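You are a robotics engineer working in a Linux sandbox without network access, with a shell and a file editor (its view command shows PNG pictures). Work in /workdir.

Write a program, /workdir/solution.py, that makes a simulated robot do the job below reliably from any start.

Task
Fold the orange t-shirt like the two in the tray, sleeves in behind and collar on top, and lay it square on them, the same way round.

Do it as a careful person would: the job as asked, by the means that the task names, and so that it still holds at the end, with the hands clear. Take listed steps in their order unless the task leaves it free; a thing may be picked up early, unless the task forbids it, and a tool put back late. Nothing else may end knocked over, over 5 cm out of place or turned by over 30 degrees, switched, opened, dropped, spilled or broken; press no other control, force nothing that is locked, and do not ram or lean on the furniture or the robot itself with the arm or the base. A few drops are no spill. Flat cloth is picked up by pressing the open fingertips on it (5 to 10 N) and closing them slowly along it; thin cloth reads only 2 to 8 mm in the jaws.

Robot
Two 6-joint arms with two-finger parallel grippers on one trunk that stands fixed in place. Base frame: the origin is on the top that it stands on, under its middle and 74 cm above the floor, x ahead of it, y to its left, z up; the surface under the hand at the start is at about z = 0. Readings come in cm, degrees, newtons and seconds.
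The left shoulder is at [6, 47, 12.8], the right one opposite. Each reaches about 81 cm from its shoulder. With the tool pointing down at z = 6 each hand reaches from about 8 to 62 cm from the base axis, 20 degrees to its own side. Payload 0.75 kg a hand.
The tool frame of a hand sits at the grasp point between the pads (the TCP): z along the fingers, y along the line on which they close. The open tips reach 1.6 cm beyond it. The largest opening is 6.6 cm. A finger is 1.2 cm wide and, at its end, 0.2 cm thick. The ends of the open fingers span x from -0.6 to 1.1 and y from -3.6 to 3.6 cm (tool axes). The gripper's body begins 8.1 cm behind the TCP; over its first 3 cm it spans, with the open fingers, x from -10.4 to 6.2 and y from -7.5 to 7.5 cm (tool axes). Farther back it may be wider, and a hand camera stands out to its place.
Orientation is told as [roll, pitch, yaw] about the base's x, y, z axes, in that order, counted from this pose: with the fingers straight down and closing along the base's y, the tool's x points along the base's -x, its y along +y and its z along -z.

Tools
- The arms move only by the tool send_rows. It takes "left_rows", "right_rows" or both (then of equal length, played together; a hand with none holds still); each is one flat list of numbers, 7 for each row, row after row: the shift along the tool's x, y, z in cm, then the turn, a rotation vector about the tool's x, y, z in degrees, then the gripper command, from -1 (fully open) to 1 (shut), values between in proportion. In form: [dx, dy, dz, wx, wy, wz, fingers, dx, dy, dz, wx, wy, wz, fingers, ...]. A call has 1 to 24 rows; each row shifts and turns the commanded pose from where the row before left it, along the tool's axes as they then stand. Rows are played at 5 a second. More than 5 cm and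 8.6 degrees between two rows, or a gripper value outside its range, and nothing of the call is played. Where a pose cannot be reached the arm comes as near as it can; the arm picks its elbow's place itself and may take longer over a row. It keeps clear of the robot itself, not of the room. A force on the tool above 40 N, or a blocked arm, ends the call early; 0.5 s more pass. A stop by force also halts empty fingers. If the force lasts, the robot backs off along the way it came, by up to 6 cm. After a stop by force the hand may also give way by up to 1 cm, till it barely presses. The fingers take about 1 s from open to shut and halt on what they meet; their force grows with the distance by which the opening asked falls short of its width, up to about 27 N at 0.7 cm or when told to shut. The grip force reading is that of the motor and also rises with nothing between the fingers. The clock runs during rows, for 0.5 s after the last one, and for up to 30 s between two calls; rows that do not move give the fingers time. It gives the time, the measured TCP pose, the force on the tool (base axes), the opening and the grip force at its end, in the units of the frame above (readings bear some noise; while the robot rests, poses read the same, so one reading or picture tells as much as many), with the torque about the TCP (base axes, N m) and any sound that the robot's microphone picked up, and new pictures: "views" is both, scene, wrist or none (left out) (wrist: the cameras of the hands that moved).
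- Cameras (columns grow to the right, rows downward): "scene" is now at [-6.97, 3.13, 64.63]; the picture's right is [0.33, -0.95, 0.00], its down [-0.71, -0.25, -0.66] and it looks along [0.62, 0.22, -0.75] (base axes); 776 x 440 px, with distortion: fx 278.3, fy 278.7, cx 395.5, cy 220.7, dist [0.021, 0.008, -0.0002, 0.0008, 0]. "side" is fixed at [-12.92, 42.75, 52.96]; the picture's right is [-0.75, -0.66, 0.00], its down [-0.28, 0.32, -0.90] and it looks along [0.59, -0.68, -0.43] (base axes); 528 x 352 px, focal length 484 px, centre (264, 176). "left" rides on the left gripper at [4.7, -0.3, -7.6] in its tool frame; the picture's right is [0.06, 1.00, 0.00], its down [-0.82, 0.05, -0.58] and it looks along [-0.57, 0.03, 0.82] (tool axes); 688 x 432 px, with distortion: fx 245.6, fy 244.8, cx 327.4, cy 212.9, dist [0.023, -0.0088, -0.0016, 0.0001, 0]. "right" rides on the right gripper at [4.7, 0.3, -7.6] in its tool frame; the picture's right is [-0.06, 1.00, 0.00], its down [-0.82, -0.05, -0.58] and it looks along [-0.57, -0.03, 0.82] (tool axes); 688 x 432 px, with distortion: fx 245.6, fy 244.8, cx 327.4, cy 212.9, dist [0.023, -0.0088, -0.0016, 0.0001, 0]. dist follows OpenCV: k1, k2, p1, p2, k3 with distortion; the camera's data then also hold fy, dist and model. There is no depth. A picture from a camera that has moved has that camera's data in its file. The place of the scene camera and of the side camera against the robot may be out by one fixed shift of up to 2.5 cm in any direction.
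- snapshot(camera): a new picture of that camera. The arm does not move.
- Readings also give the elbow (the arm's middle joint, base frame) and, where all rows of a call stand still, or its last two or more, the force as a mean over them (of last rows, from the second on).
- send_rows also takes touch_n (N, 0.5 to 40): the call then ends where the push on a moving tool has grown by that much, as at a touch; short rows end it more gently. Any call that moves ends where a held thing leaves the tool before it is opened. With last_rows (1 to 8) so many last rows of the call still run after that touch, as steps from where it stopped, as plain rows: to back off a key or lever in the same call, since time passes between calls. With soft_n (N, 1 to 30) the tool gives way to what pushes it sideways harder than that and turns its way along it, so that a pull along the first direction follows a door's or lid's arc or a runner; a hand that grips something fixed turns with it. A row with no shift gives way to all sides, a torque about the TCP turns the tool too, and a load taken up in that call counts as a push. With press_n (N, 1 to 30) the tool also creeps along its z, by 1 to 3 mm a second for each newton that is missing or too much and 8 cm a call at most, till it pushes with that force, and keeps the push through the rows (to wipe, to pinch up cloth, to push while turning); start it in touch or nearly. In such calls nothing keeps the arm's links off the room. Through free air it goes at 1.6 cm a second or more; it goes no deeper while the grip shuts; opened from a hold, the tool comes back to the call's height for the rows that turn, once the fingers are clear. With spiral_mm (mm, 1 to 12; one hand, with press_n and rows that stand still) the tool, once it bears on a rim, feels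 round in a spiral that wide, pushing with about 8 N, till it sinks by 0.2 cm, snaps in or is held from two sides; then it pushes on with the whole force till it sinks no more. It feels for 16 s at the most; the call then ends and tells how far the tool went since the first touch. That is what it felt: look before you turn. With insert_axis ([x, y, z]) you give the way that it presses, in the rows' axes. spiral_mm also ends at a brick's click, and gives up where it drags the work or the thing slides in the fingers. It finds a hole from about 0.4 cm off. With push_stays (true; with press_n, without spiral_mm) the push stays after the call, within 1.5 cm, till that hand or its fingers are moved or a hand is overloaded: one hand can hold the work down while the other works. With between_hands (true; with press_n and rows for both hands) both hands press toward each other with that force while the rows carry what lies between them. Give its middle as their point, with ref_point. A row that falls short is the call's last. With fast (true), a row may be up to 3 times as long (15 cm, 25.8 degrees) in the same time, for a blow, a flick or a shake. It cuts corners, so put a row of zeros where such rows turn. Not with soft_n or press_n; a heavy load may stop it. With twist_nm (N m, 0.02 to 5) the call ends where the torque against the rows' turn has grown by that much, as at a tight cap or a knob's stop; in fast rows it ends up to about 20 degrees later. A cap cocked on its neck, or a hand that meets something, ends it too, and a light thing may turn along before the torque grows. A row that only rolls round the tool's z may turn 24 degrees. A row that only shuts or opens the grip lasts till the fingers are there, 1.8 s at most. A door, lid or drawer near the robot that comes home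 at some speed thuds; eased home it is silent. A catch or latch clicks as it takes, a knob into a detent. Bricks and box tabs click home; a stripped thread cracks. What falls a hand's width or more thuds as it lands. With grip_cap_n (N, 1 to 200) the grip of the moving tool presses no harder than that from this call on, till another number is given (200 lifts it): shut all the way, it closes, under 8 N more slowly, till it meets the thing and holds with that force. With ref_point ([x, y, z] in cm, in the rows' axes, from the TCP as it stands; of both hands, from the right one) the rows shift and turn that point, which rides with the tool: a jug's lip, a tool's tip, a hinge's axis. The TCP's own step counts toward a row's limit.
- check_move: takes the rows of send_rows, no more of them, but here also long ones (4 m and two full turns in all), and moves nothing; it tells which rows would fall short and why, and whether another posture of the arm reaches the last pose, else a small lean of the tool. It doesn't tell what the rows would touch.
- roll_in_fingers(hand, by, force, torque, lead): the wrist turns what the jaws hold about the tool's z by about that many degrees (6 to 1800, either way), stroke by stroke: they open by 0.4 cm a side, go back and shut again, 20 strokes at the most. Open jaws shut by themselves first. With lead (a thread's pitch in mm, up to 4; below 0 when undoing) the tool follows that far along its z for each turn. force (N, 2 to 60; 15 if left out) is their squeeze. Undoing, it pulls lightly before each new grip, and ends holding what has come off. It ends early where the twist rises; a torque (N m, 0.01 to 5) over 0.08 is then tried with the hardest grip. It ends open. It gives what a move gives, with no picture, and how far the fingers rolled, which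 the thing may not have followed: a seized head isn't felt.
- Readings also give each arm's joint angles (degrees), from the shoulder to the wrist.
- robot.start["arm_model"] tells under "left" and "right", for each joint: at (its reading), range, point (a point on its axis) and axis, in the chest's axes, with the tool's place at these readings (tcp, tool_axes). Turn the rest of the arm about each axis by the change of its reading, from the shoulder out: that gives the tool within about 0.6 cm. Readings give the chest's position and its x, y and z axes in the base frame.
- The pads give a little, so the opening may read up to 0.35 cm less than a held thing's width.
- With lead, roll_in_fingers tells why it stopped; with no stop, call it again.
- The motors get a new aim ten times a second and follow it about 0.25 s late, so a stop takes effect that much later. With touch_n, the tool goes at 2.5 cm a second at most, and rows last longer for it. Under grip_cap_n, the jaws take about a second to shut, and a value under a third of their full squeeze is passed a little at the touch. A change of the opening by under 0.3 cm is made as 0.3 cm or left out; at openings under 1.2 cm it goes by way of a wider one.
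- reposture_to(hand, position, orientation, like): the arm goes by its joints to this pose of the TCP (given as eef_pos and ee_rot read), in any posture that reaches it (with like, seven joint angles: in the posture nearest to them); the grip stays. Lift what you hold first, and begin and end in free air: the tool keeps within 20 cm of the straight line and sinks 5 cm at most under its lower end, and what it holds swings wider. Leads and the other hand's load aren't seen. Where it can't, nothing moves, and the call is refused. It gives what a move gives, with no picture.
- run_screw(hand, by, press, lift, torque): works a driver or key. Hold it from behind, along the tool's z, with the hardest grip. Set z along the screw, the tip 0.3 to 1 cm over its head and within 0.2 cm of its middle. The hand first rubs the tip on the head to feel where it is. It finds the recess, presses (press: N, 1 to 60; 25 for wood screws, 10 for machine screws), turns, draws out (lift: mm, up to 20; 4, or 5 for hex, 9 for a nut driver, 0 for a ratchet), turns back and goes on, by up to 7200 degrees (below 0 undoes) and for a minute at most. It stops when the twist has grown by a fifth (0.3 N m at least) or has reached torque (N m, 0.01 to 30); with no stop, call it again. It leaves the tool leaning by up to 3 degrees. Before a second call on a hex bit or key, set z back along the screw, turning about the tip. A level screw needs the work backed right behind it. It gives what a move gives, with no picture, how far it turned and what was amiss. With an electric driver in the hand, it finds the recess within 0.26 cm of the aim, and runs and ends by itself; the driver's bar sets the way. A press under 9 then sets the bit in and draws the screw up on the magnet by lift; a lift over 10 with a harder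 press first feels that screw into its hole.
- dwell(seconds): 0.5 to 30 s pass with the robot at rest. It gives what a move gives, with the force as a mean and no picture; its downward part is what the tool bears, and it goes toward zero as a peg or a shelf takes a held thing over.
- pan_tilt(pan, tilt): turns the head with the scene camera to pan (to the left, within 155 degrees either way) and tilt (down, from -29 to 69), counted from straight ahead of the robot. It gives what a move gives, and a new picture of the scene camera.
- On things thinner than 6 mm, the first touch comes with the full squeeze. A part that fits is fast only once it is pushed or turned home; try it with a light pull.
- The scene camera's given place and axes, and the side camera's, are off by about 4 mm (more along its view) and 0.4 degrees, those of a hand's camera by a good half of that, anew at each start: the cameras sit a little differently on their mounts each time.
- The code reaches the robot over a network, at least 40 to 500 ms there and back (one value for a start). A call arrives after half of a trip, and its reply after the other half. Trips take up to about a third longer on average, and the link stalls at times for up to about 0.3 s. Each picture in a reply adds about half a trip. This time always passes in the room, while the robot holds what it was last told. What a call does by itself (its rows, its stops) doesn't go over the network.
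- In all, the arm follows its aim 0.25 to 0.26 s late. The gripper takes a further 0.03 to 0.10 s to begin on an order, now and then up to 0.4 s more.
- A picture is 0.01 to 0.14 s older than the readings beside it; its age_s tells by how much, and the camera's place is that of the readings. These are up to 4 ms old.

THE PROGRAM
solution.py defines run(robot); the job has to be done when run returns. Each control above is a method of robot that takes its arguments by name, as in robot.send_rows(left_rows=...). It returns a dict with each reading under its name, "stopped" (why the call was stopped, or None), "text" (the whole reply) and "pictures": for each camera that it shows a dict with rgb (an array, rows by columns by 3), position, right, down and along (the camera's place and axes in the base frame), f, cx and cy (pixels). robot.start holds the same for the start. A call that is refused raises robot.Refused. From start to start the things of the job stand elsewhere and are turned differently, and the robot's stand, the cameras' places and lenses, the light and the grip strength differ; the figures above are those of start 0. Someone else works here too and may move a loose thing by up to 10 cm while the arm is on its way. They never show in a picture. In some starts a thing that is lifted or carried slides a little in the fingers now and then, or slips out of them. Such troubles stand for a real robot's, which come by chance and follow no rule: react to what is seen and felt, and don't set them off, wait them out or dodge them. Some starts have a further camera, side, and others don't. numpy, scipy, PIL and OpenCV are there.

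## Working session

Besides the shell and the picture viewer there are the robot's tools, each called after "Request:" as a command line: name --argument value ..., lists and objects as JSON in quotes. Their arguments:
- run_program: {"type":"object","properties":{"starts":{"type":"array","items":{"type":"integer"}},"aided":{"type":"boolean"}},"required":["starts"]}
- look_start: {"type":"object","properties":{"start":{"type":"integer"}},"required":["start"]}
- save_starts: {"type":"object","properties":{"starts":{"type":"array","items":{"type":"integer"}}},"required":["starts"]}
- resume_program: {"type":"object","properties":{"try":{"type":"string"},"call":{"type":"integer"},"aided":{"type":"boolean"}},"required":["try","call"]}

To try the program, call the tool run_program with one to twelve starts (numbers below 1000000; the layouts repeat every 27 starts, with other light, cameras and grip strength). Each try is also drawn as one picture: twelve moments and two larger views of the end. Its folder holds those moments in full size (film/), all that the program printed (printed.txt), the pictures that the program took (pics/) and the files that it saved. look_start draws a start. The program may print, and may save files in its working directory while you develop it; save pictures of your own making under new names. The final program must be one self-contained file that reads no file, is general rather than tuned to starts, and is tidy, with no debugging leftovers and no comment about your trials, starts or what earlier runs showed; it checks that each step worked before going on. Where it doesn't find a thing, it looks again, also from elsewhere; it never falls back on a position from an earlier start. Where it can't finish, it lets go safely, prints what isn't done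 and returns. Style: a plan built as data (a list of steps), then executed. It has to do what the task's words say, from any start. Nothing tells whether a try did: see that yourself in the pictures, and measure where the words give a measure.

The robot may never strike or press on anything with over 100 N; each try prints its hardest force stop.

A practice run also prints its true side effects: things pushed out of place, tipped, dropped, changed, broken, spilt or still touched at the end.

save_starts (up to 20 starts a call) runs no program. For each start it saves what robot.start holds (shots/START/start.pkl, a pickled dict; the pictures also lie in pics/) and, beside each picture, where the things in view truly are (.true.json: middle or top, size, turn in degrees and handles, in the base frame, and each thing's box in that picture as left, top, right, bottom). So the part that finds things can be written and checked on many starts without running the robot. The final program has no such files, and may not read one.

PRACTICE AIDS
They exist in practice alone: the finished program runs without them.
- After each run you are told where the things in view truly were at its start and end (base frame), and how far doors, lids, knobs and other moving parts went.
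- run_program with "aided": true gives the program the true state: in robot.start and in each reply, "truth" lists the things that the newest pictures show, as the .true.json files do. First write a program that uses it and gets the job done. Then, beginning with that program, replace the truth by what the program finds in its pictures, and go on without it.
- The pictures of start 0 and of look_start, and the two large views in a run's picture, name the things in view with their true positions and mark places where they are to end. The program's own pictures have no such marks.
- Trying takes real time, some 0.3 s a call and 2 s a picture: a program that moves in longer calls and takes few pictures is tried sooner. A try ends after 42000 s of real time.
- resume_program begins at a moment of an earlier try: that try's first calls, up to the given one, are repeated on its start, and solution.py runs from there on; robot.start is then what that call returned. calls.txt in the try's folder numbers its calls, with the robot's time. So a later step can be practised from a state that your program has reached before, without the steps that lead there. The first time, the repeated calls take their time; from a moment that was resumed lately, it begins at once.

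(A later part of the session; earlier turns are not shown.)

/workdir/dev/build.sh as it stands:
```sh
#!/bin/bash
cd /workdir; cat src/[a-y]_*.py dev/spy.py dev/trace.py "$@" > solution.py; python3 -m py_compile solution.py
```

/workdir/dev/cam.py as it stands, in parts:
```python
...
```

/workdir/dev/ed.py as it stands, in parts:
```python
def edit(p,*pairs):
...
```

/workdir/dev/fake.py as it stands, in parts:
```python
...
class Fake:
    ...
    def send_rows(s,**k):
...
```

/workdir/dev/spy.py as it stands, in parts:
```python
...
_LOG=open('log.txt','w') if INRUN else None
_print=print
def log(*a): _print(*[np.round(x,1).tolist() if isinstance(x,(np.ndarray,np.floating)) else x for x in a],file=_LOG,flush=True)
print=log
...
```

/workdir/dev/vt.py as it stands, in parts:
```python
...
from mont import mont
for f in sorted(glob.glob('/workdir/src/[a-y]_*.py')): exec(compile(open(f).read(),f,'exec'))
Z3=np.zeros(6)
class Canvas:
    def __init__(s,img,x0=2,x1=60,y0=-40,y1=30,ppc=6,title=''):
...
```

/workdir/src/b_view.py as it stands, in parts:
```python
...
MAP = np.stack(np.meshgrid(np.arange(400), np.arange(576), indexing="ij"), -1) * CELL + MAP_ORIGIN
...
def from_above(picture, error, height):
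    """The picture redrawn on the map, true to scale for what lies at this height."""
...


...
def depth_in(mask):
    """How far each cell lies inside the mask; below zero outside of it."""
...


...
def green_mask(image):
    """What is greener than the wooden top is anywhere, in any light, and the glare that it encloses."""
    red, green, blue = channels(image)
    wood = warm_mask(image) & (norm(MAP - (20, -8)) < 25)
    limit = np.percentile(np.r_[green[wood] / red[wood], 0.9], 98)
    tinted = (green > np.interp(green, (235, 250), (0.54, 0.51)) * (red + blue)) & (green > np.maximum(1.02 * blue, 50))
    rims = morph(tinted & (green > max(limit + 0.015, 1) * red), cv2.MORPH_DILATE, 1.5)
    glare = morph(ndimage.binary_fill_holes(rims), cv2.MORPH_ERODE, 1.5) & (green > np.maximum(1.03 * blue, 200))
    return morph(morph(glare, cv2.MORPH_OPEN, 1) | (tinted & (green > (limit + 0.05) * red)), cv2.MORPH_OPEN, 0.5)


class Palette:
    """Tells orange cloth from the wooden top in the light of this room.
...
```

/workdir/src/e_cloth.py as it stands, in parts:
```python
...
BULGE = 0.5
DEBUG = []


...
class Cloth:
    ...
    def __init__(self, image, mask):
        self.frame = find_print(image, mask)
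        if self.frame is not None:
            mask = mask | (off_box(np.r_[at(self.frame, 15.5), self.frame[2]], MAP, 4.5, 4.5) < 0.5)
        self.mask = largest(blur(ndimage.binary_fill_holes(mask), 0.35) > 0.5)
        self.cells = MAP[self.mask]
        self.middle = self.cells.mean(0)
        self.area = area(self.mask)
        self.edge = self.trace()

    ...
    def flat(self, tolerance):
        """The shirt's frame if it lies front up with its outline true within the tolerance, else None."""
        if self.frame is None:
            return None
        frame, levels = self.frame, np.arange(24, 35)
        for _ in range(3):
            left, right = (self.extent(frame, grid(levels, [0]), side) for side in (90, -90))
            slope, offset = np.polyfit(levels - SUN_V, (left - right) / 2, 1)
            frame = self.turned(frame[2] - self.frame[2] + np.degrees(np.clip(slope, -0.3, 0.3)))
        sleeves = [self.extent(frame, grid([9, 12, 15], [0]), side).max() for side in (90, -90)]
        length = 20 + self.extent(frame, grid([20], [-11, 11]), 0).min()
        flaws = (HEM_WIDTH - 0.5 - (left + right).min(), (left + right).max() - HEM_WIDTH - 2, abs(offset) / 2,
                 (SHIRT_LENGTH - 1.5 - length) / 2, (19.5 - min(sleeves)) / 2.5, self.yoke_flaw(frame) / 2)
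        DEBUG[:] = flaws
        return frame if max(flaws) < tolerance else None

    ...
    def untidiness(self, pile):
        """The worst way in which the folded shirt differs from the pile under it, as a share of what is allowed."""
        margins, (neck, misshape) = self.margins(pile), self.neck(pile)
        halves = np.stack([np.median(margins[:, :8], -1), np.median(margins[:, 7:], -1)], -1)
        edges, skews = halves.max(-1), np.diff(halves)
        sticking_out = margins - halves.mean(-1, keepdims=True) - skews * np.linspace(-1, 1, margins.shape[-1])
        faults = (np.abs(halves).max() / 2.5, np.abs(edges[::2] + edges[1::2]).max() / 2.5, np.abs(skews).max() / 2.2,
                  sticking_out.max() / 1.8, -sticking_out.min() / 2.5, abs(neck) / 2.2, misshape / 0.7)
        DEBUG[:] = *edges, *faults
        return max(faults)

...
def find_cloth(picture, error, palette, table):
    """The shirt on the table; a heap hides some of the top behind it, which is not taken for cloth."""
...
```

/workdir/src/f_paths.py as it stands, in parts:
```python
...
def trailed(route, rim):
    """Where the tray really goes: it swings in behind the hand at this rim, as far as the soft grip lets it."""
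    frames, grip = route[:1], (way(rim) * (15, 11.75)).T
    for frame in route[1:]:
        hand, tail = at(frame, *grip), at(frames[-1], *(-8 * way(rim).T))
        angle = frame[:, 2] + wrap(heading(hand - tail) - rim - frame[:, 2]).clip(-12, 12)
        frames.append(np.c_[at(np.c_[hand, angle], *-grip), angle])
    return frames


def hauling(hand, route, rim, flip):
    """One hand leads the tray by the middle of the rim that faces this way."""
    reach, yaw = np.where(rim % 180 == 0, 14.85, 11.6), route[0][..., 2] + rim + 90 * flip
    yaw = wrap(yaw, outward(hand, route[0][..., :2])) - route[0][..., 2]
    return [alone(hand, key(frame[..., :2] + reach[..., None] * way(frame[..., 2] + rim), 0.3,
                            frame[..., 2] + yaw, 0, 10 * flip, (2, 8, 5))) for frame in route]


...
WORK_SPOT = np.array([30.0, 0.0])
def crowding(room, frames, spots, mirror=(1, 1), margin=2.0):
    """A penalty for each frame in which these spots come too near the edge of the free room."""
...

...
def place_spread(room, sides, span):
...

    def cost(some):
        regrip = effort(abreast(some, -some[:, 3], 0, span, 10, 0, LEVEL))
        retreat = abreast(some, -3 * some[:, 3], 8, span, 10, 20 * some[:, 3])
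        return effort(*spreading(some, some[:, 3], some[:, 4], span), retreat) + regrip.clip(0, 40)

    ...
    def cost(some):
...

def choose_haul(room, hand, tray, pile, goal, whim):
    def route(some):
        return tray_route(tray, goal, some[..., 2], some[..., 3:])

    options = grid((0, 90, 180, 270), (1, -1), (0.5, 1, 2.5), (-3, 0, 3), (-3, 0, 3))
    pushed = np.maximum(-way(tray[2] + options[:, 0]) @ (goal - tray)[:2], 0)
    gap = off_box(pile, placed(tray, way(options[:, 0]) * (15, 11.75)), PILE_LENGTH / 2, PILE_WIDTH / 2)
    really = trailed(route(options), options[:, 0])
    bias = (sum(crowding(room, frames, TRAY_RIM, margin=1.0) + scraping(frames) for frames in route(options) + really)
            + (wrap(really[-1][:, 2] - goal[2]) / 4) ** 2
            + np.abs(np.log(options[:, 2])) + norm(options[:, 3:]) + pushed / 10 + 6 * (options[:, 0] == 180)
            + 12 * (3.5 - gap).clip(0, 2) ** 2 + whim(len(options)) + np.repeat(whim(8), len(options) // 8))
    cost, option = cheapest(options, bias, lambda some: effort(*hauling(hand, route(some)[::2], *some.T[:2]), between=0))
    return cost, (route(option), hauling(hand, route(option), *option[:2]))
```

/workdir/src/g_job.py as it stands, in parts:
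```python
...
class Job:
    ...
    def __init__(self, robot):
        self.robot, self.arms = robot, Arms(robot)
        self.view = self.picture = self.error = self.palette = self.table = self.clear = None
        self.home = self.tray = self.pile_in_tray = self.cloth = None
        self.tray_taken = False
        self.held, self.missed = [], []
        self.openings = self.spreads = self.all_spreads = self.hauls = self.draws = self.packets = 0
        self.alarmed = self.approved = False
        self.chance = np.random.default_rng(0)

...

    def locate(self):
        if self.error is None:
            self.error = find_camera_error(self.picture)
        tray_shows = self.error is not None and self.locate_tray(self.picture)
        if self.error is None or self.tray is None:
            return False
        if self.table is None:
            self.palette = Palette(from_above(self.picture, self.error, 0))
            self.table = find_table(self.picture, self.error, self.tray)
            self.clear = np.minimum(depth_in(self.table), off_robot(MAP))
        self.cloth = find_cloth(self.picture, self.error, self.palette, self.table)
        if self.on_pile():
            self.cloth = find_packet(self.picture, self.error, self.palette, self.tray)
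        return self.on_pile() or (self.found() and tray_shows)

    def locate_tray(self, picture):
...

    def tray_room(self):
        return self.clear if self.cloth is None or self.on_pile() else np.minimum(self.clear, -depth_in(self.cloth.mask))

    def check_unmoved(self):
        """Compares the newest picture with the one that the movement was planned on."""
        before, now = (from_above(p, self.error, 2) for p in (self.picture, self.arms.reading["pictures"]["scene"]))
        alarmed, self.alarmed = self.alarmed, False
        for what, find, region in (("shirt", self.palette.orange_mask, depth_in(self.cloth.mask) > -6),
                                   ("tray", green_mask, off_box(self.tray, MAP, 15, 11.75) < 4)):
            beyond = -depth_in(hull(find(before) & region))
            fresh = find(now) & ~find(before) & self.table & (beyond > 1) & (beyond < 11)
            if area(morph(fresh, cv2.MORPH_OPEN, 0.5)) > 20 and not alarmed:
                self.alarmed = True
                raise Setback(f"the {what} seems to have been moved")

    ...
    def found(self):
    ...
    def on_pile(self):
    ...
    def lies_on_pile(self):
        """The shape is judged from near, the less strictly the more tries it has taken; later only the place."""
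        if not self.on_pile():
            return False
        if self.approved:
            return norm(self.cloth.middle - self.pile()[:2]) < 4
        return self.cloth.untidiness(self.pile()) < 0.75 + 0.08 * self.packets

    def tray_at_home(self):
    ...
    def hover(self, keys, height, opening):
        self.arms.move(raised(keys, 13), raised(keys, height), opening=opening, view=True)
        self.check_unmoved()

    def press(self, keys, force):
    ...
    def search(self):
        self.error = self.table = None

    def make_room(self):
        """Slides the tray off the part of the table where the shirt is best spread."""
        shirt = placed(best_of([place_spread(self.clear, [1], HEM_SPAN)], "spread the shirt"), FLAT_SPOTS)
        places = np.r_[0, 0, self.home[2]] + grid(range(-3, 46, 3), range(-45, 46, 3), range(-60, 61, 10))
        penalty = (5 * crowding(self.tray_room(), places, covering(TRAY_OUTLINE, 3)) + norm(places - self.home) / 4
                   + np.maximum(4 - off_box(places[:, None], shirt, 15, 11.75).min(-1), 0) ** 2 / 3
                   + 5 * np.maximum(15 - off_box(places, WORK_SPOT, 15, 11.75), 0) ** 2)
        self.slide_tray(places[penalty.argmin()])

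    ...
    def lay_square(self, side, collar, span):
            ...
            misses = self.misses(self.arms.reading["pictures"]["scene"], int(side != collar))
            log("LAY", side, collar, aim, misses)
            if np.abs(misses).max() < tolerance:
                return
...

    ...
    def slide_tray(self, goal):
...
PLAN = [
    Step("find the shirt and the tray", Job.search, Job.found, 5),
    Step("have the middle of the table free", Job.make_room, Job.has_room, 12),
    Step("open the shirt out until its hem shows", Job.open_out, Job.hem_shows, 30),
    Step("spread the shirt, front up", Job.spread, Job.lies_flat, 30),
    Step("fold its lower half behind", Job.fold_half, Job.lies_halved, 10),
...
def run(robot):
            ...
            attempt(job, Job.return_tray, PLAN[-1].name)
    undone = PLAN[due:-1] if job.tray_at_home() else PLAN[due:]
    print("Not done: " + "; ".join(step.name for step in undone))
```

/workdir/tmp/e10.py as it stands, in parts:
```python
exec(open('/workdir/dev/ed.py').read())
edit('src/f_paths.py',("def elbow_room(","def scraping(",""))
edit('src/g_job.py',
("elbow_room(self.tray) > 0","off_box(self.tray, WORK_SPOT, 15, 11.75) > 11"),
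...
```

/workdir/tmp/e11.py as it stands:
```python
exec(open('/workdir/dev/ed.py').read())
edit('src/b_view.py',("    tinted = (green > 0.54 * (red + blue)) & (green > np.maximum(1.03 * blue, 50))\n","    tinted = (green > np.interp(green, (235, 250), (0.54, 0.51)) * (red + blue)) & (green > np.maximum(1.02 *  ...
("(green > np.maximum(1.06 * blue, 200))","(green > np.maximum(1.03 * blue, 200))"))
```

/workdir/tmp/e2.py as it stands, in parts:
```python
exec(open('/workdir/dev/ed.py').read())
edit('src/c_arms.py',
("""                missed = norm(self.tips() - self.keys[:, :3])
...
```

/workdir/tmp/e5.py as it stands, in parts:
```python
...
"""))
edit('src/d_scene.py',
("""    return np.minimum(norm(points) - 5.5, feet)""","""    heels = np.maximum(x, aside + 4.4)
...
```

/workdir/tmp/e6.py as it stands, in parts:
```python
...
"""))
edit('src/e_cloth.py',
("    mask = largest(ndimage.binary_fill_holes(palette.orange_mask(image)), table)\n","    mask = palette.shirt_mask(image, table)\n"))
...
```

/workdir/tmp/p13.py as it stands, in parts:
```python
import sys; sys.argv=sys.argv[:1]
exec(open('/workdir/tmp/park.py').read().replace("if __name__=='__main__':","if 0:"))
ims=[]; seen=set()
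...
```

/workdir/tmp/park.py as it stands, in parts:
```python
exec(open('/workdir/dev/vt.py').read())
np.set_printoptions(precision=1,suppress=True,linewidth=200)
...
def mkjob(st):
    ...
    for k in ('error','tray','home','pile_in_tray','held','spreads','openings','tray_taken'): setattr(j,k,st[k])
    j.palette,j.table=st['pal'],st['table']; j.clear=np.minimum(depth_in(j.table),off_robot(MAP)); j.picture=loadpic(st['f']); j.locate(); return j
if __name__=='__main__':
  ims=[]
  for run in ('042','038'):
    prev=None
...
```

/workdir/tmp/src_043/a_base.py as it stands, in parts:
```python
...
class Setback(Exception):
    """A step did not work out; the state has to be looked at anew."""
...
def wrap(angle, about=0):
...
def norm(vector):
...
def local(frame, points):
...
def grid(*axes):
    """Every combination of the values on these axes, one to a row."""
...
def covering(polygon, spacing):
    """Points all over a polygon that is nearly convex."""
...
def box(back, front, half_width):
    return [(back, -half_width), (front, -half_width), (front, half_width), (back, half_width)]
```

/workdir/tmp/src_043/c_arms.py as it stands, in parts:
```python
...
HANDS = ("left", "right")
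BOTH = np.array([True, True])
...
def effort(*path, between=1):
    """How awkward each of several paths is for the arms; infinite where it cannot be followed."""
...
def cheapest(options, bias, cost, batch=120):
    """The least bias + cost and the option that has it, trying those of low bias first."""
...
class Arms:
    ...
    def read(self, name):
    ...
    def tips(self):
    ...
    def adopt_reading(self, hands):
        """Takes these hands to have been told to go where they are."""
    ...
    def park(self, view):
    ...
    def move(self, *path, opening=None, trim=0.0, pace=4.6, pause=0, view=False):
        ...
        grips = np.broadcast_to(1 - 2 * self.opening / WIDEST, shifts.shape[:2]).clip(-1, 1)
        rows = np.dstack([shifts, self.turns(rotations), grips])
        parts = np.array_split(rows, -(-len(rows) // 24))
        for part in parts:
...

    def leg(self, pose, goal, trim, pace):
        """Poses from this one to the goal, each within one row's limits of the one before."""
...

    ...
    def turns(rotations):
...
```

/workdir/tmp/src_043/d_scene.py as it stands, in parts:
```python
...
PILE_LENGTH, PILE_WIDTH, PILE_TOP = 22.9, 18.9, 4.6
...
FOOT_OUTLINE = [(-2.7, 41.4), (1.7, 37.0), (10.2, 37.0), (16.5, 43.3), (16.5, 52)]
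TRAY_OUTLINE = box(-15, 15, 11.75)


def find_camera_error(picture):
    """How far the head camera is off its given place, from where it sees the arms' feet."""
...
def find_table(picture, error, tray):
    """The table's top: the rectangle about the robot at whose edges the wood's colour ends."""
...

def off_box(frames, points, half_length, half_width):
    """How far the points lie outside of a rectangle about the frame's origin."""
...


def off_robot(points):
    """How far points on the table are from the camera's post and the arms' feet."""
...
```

View /workdir/tmp/m2.png

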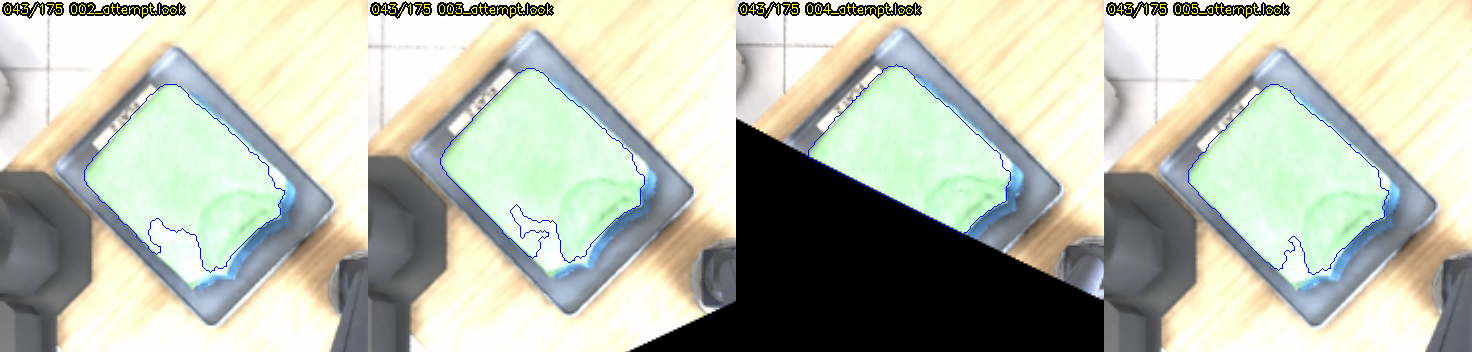

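```bash
cd /workdir; cat > tmp/e12.py <<'E'
exec(open('/workdir/dev/ed.py').read())
import re,glob
edit('src/b_view.py',("    tinted = (green > np.interp(green, (235, 250), (0.54, 0.51)) * (red + blue)) & (green > np.maximum(1.02 * blue, 50))\n",
"    share = np.interp(green, (235, 250), (0.54, 0.51))\n    tinted = (green > share * (red + blue)) & (green > np.maximum(1.02 * blue, 50))\n"))
edit('src/c_arms.py',
("        rows = np.dstack([shifts, self.turns(rotations), grips])\n","    def leg(",'''        try:
            self.play(np.dstack([shifts, self.turns(rotations), grips]), view)
        except (Setback, self.robot.Refused):
            self.adopt_reading(BOTH)
            raise

    def play(self, rows, view):
        """Sends the rows of both hands; one that falls short ends its call, which will do only close to the goal."""
        parts = np.array_split(rows, -(-len(rows) // 24))
        for part in parts:
            orders = {f"{hand}_rows": part[:, i].ravel().tolist() for i, hand in enumerate(HANDS)}
            if view and part is parts[-1]:
                orders["views"] = "scene"
            self.reading = self.robot.send_rows(**orders)
            if self.reading["stopped"]:
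                raise Setback(self.reading["stopped"])
            if "hand out of reach" in self.reading["text"]:
                if part is not parts[-1] or norm(self.tips() - self.keys[:, :3]).max() > 3.5:
                    raise Setback("a hand fell short of its place")
                self.adopt_reading(BOTH)

'''))
edit('src/d_scene.py',
("def off_box(frames, points, half_length, half_width):","def off_robot(",'''def off_tray(frames, points):
    return off_box(frames, points, TRAY_HALF)


'''),
("TRAY_OUTLINE = box(-15, 15, 11.75)\n","TRAY_HALF = np.array([15, 11.75])\nTRAY_OUTLINE = box(-TRAY_HALF[0], *TRAY_HALF)\n"))
edit('src/a_base.py',("(back, half_width)]\n",'''(back, half_width)]


def off_box(frames, points, half_size):
    """How far the points lie outside of a rectangle about the frame's origin."""
    beyond = np.abs(local(frames, points)) - half_size
    return norm(np.maximum(beyond, 0)) + np.minimum(beyond.max(-1), 0)
'''))
for f in glob.glob('/workdir/src/[a-y]_*.py'):
    s=open(f).read(); s=re.sub(r'off_box\(([^\n]*?), 15, 11\.75\)',r'off_tray(\1)',s).replace('(15, 11.75)','TRAY_HALF'); open(f,'w').write(s)
edit('src/e_cloth.py',("DEBUG = []\n",""),("        DEBUG[:] = flaws\n",""),("        DEBUG[:] = *edges, *faults\n",""),("MAP, 4.5, 4.5)","MAP, 4.5)"))
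edit('src/f_paths.py',("PILE_LENGTH / 2, PILE_WIDTH / 2)\n","(PILE_LENGTH / 2, PILE_WIDTH / 2))\n"),
("np.where(rim % 180 == 0, 14.85, 11.6)","np.where(rim % 180 == 0, *TRAY_HALF) - 0.15"),
("""def choose_haul(room, hand, tray, pile, goal, whim):
""",'''def choose_haul(room, hand, tray, pile, goal, whim):
    """The cost, route and keys of this hand's best way to slide the tray; the whim varies the choice."""
'''),
("""    options = grid((0, 90, 180, 270), (1, -1)""","""    def cost(some):
        return effort(*hauling(hand, route(some)[::2], *some.T[:2]), between=0)

    options = grid((0, 90, 180, 270), (1, -1)"""),
("    cost, option = cheapest(options, bias, lambda some: effort(*hauling(hand, route(some)[::2], *some.T[:2]), between=0))\n    return cost,","    least, option = cheapest(options, bias, cost)\n    return least,"))
edit('src/g_job.py',
("            log(\"LAY\", side, collar, aim, misses)\n",""),
("        self.tray_taken = False\n",""),
("        self.alarmed = self.approved = False\n","        self.surveyed = self.tray_taken = self.alarmed = self.approved = False\n"),
("    def locate(self):","        self.cloth = find_cloth(",'''    def locate(self):
        error = None if self.surveyed else find_camera_error(self.picture)
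        if error is not None:
            self.error = error
        tray_shows = self.error is not None and self.locate_tray(self.picture)
        if self.tray is None:
            return False
        if not self.surveyed:
            self.palette = Palette(from_above(self.picture, self.error, 0))
            self.table = find_table(self.picture, self.error, self.tray)
            self.clear = np.minimum(depth_in(self.table), off_robot(MAP))
            self.surveyed = True
'''),
("        self.error = self.table = None\n","        self.surveyed = False\n"),
("    def tray_room(self):","        before, now =",'''    def tray_room(self):
        """How far each cell is from the table's edge, the robot and the shirt on the table."""
        if self.found() and not self.on_pile():
            return np.minimum(self.clear, -depth_in(self.cloth.mask))
        return self.clear

    def check_unmoved(self):
        """Compares the newest picture with the one that the movement was planned on."""
'''),
("        self.check_unmoved()\n","        if self.found():\n            self.check_unmoved()\n"),
("0.75 + 0.08 * self.packets","0.7 + 0.07 * self.packets"),
("        penalty = (5 * crowding(self.tray_room(), places","        self.slide_tray(places[penalty.argmin()])",'''        midway = (places + np.r_[self.tray[:2], wrap(self.tray[2], self.home[2])]) / 2
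        room, spots = self.tray_room(), covering(TRAY_OUTLINE, 3)
        penalty = (5 * crowding(room, places, spots) + crowding(room, midway, spots, margin=0) / 4
                   + np.maximum(4 - off_tray(places[:, None], shirt).min(-1), 0) ** 2 / 3
                   + 5 * np.maximum(15 - off_tray(places, WORK_SPOT), 0) ** 2 + (norm(places - self.home) / 9) ** 2)
'''),
("""    undone = PLAN[due:-1] if job.tray_at_home() else PLAN[due:]
    print("Not done: " + "; ".join(step.name for step in undone))""","""    undone = ["make the shirt on the pile neat"] if job.on_pile() else [step.name for step in PLAN[due:-1]]
    undone = undone * (due < len(PLAN) - 1) + [PLAN[-1].name] * (not job.tray_at_home())
    print("Not done: " + "; ".join(undone))"""))
edit('dev/spy.py',("_print=print\n","_print=print; DEBUG=[]\n"))
edit('dev/vt.py',("Z3=np.zeros(6)\n","Z3=np.zeros(6); DEBUG=[]\n"))
edit('tmp/park.py',("j.picture=loadpic","j.surveyed=True; j.picture=loadpic"))
E
python3 tmp/e12.py; cat src/[a-y]_*.py > tmp/clean.py; awk 'length>120{print FILENAME": "FNR": "length}' tmp/clean.py; python3 -m pyflakes tmp/clean.py 2>&1 | head; python3 - <<'E'
import re,ast
s=open('/workdir/tmp/clean.py').read(); t=ast.parse(s)
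names=set()
for n in ast.walk(t):
    if isinstance(n,(ast.FunctionDef,ast.ClassDef)): names.add(n.name)
    if isinstance(n,ast.Name): names.add(n.id)
    if isinstance(n,ast.alias): names.add(n.asname or n.name)
    if isinstance(n,ast.arg): names.add(n.arg)
    if isinstance(n,ast.Attribute) and isinstance(n.value,ast.Name) and n.value.id=='self': names.add(n.attr)
print([n for n in names if len(re.findall(r'\b'+n+r'\b',s))<2])
E
python3 tmp/park.py make_room; sed -i "s/for run in ('042','038'):/for run in ('043',):/" tmp/park.py; python3 tmp/park.py make_room
```

```text
python3.13: No module named pyflakes
['sorted', 'enumerate', 'bool', 'next', 'Exception', 'reversed']
132:51 make_room [31.6 22.  58.8] [36.  42.  14.3] was [36.8 39.4 17.1] 12.0
134:116 make_room [  17.9  -17.6 -133.1] [ 33.  -39.  187.2] was [  18.2  -18.3 -135. ] 25.8
134:124 make_room [  18.2  -18.3 -135. ] [ 33.  -39.  187.2] was [  32.8  -29.2 -180.5] 19.0
138:2 make_room [ 27.7   7.8 -57.5] [ -3.   24.  -17.5] was [  6.7  18.4 -28.5] 15.8
98:58 make_room [35.5 21.1 66. ] [39.  39.   5.3] was [39.2 29.  13.4] 9.6
100:80 make_room [32.  21.  63.4] [39.  39.  -1.8] was [39.5 35.4  3.6] 9.0
101:81 make_room [31.5 21.9 60.8] [ 36.   39.  -10.8] was [36.  36.6 -8.6] 9.8
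103:55 make_room [31.2 22.2 59. ] [39.  39.   8.8] was [39.7 31.4  9.1] 9.0
103:146 make_room [33.9 22.7 56.7] [39.  39.   8.8] was [38.9 31.4  9.7] 9.0
105:99 make_room [31.7 22.1 59.7] [39.  42.  14.4] was [39.  40.  14.4] 9.0
106:68 make_room [ 26.4  24.6 -97.3] [36.  45.  -0.5] was [35.9 43.1 -0. ] 15.1
107:89 make_room [  22.2  -22.4 -117.8] [ 33.  -39.  187.2] was [  35.4  -29.7 -171.6] 17.2
107:168 make_room [ 34.8 -23.3 119. ] [ 33.  -39.  187.2] was [ 33.2 -31.1 171. ] 19.9
111:2 make_room [ 27.9   8.1 -57.4] [ -3.   24.  -17.4] was [  6.8  18.6 -28.5] 16.2
148:84 make_room [22.2 14.1 57.3] [15. 24. 35.] was [ 45.6 -34.5  28.9] 9.4
161:88 make_room [  22.8  -17.1 -125.8] [ 33. -39. 187.] was [  33.1  -40.5 -172.7] 16.4
165:2 make_room [ 27.9   7.9 -57. ] [ -3.  24. -17.] was [ -2.2  23.7 -18.6] 16.8
192:2 make_room [ 27.7   7.8 -57.5] [ -3.   24.  -17.5] was [ -2.1  23.3 -19. ] 16.9
```

```bash
cd /workdir; wc -l src/*.py; cat dev/build.sh; cat dev/x34.py; cat dev/dry.py
```

```text
   97 src/a_base.py
  148 src/b_view.py
  236 src/c_arms.py
   88 src/d_scene.py
  208 src/e_cloth.py
  212 src/f_paths.py
  437 src/g_job.py
 1426 total
#!/bin/bash
cd /workdir; cat src/[a-y]_*.py dev/spy.py dev/trace.py "$@" > solution.py; python3 -m py_compile solution.py
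LIMIT=620; NOREDO=False
def measure(job,tag,side,collar):
    t=job.robot.truth; o,g=t['orange t-shirt'],t['folded green t-shirt']; P=np.r_[g['centre'][:2],g['yaw']-90]; s=-side*collar
    if 'corners' not in o: log('M',tag,'no corners'); return
    c=np.c_[local(P,np.array(o['corners'])[:,:2])*(1,s),np.array(o['corners'])[:,2]]; q=np.array([c[(c[:,:2]@d).argmax()] for d in ((-1,-1),(1,-1),(-1,1),(1,1))])
    log('M',tag,collar,side,np.r_[q[:,1],q[[0,2,1,3],0],local(P,o['neck'][:2])*(1,s),o['top_z']])
_lay,_fs=Job.lay_square,Job.fold_sides
def lay_square(self,side,collar,span): self.sc=(side,collar); _lay(self,side,collar,span)
def fold_sides(self):
    _fs(self)
    if self.robot.truth: measure(self,'fin',*self.sc)
Job.fold_sides=fold_sides; Job.lay_square=lay_square
PLAN[6]=PLAN[6]._replace(act=fold_sides)
# usage: dry.py 032_start65 : runs solution.py against the pictures of an earlier try
import sys,glob; sys.path.insert(0,'/workdir/dev')
exec(open('/workdir/solution.py').read())
from fake import Fake
from cam import loadpic
measure=lambda *a:None
for src in sys.argv[1:]:
    d='/workdir/runs/'+src; seq=[sorted(glob.glob(f"{d}/v{st['k']:03d}_*scene.png"))[0] for st in pickle.load(open(d+'/states.pkl','rb'))]
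    class F(Fake):
        def out(s,cam=None):
            r=Fake.out(s,cam); r['pictures']={'scene':s.pic}; r['left_gripper_width']=r['right_gripper_width']=.3; r['left_wrist_force']=r['right_wrist_force']=[0,0,20]; return r
    f=F(int(src.split('start')[1])%27,lambda s:None); _look=Job.look
    def look(job):
        if not seq: raise TimeUp
        f.pic=loadpic(seq.pop(0)); _look(job)
    Job.look=look
    def attempt(job,act,name):
        t=time.time(); t0=f.t; _attempt(job,act,name); log(act.__name__,f'cpu {time.time()-t:.1f} sim {f.t-t0:.0f}',[int(bool(s.holds(job))) for s in PLAN],job.tray)
    try: _run(f)
    except TimeUp: pass
    Job.look=_look
```

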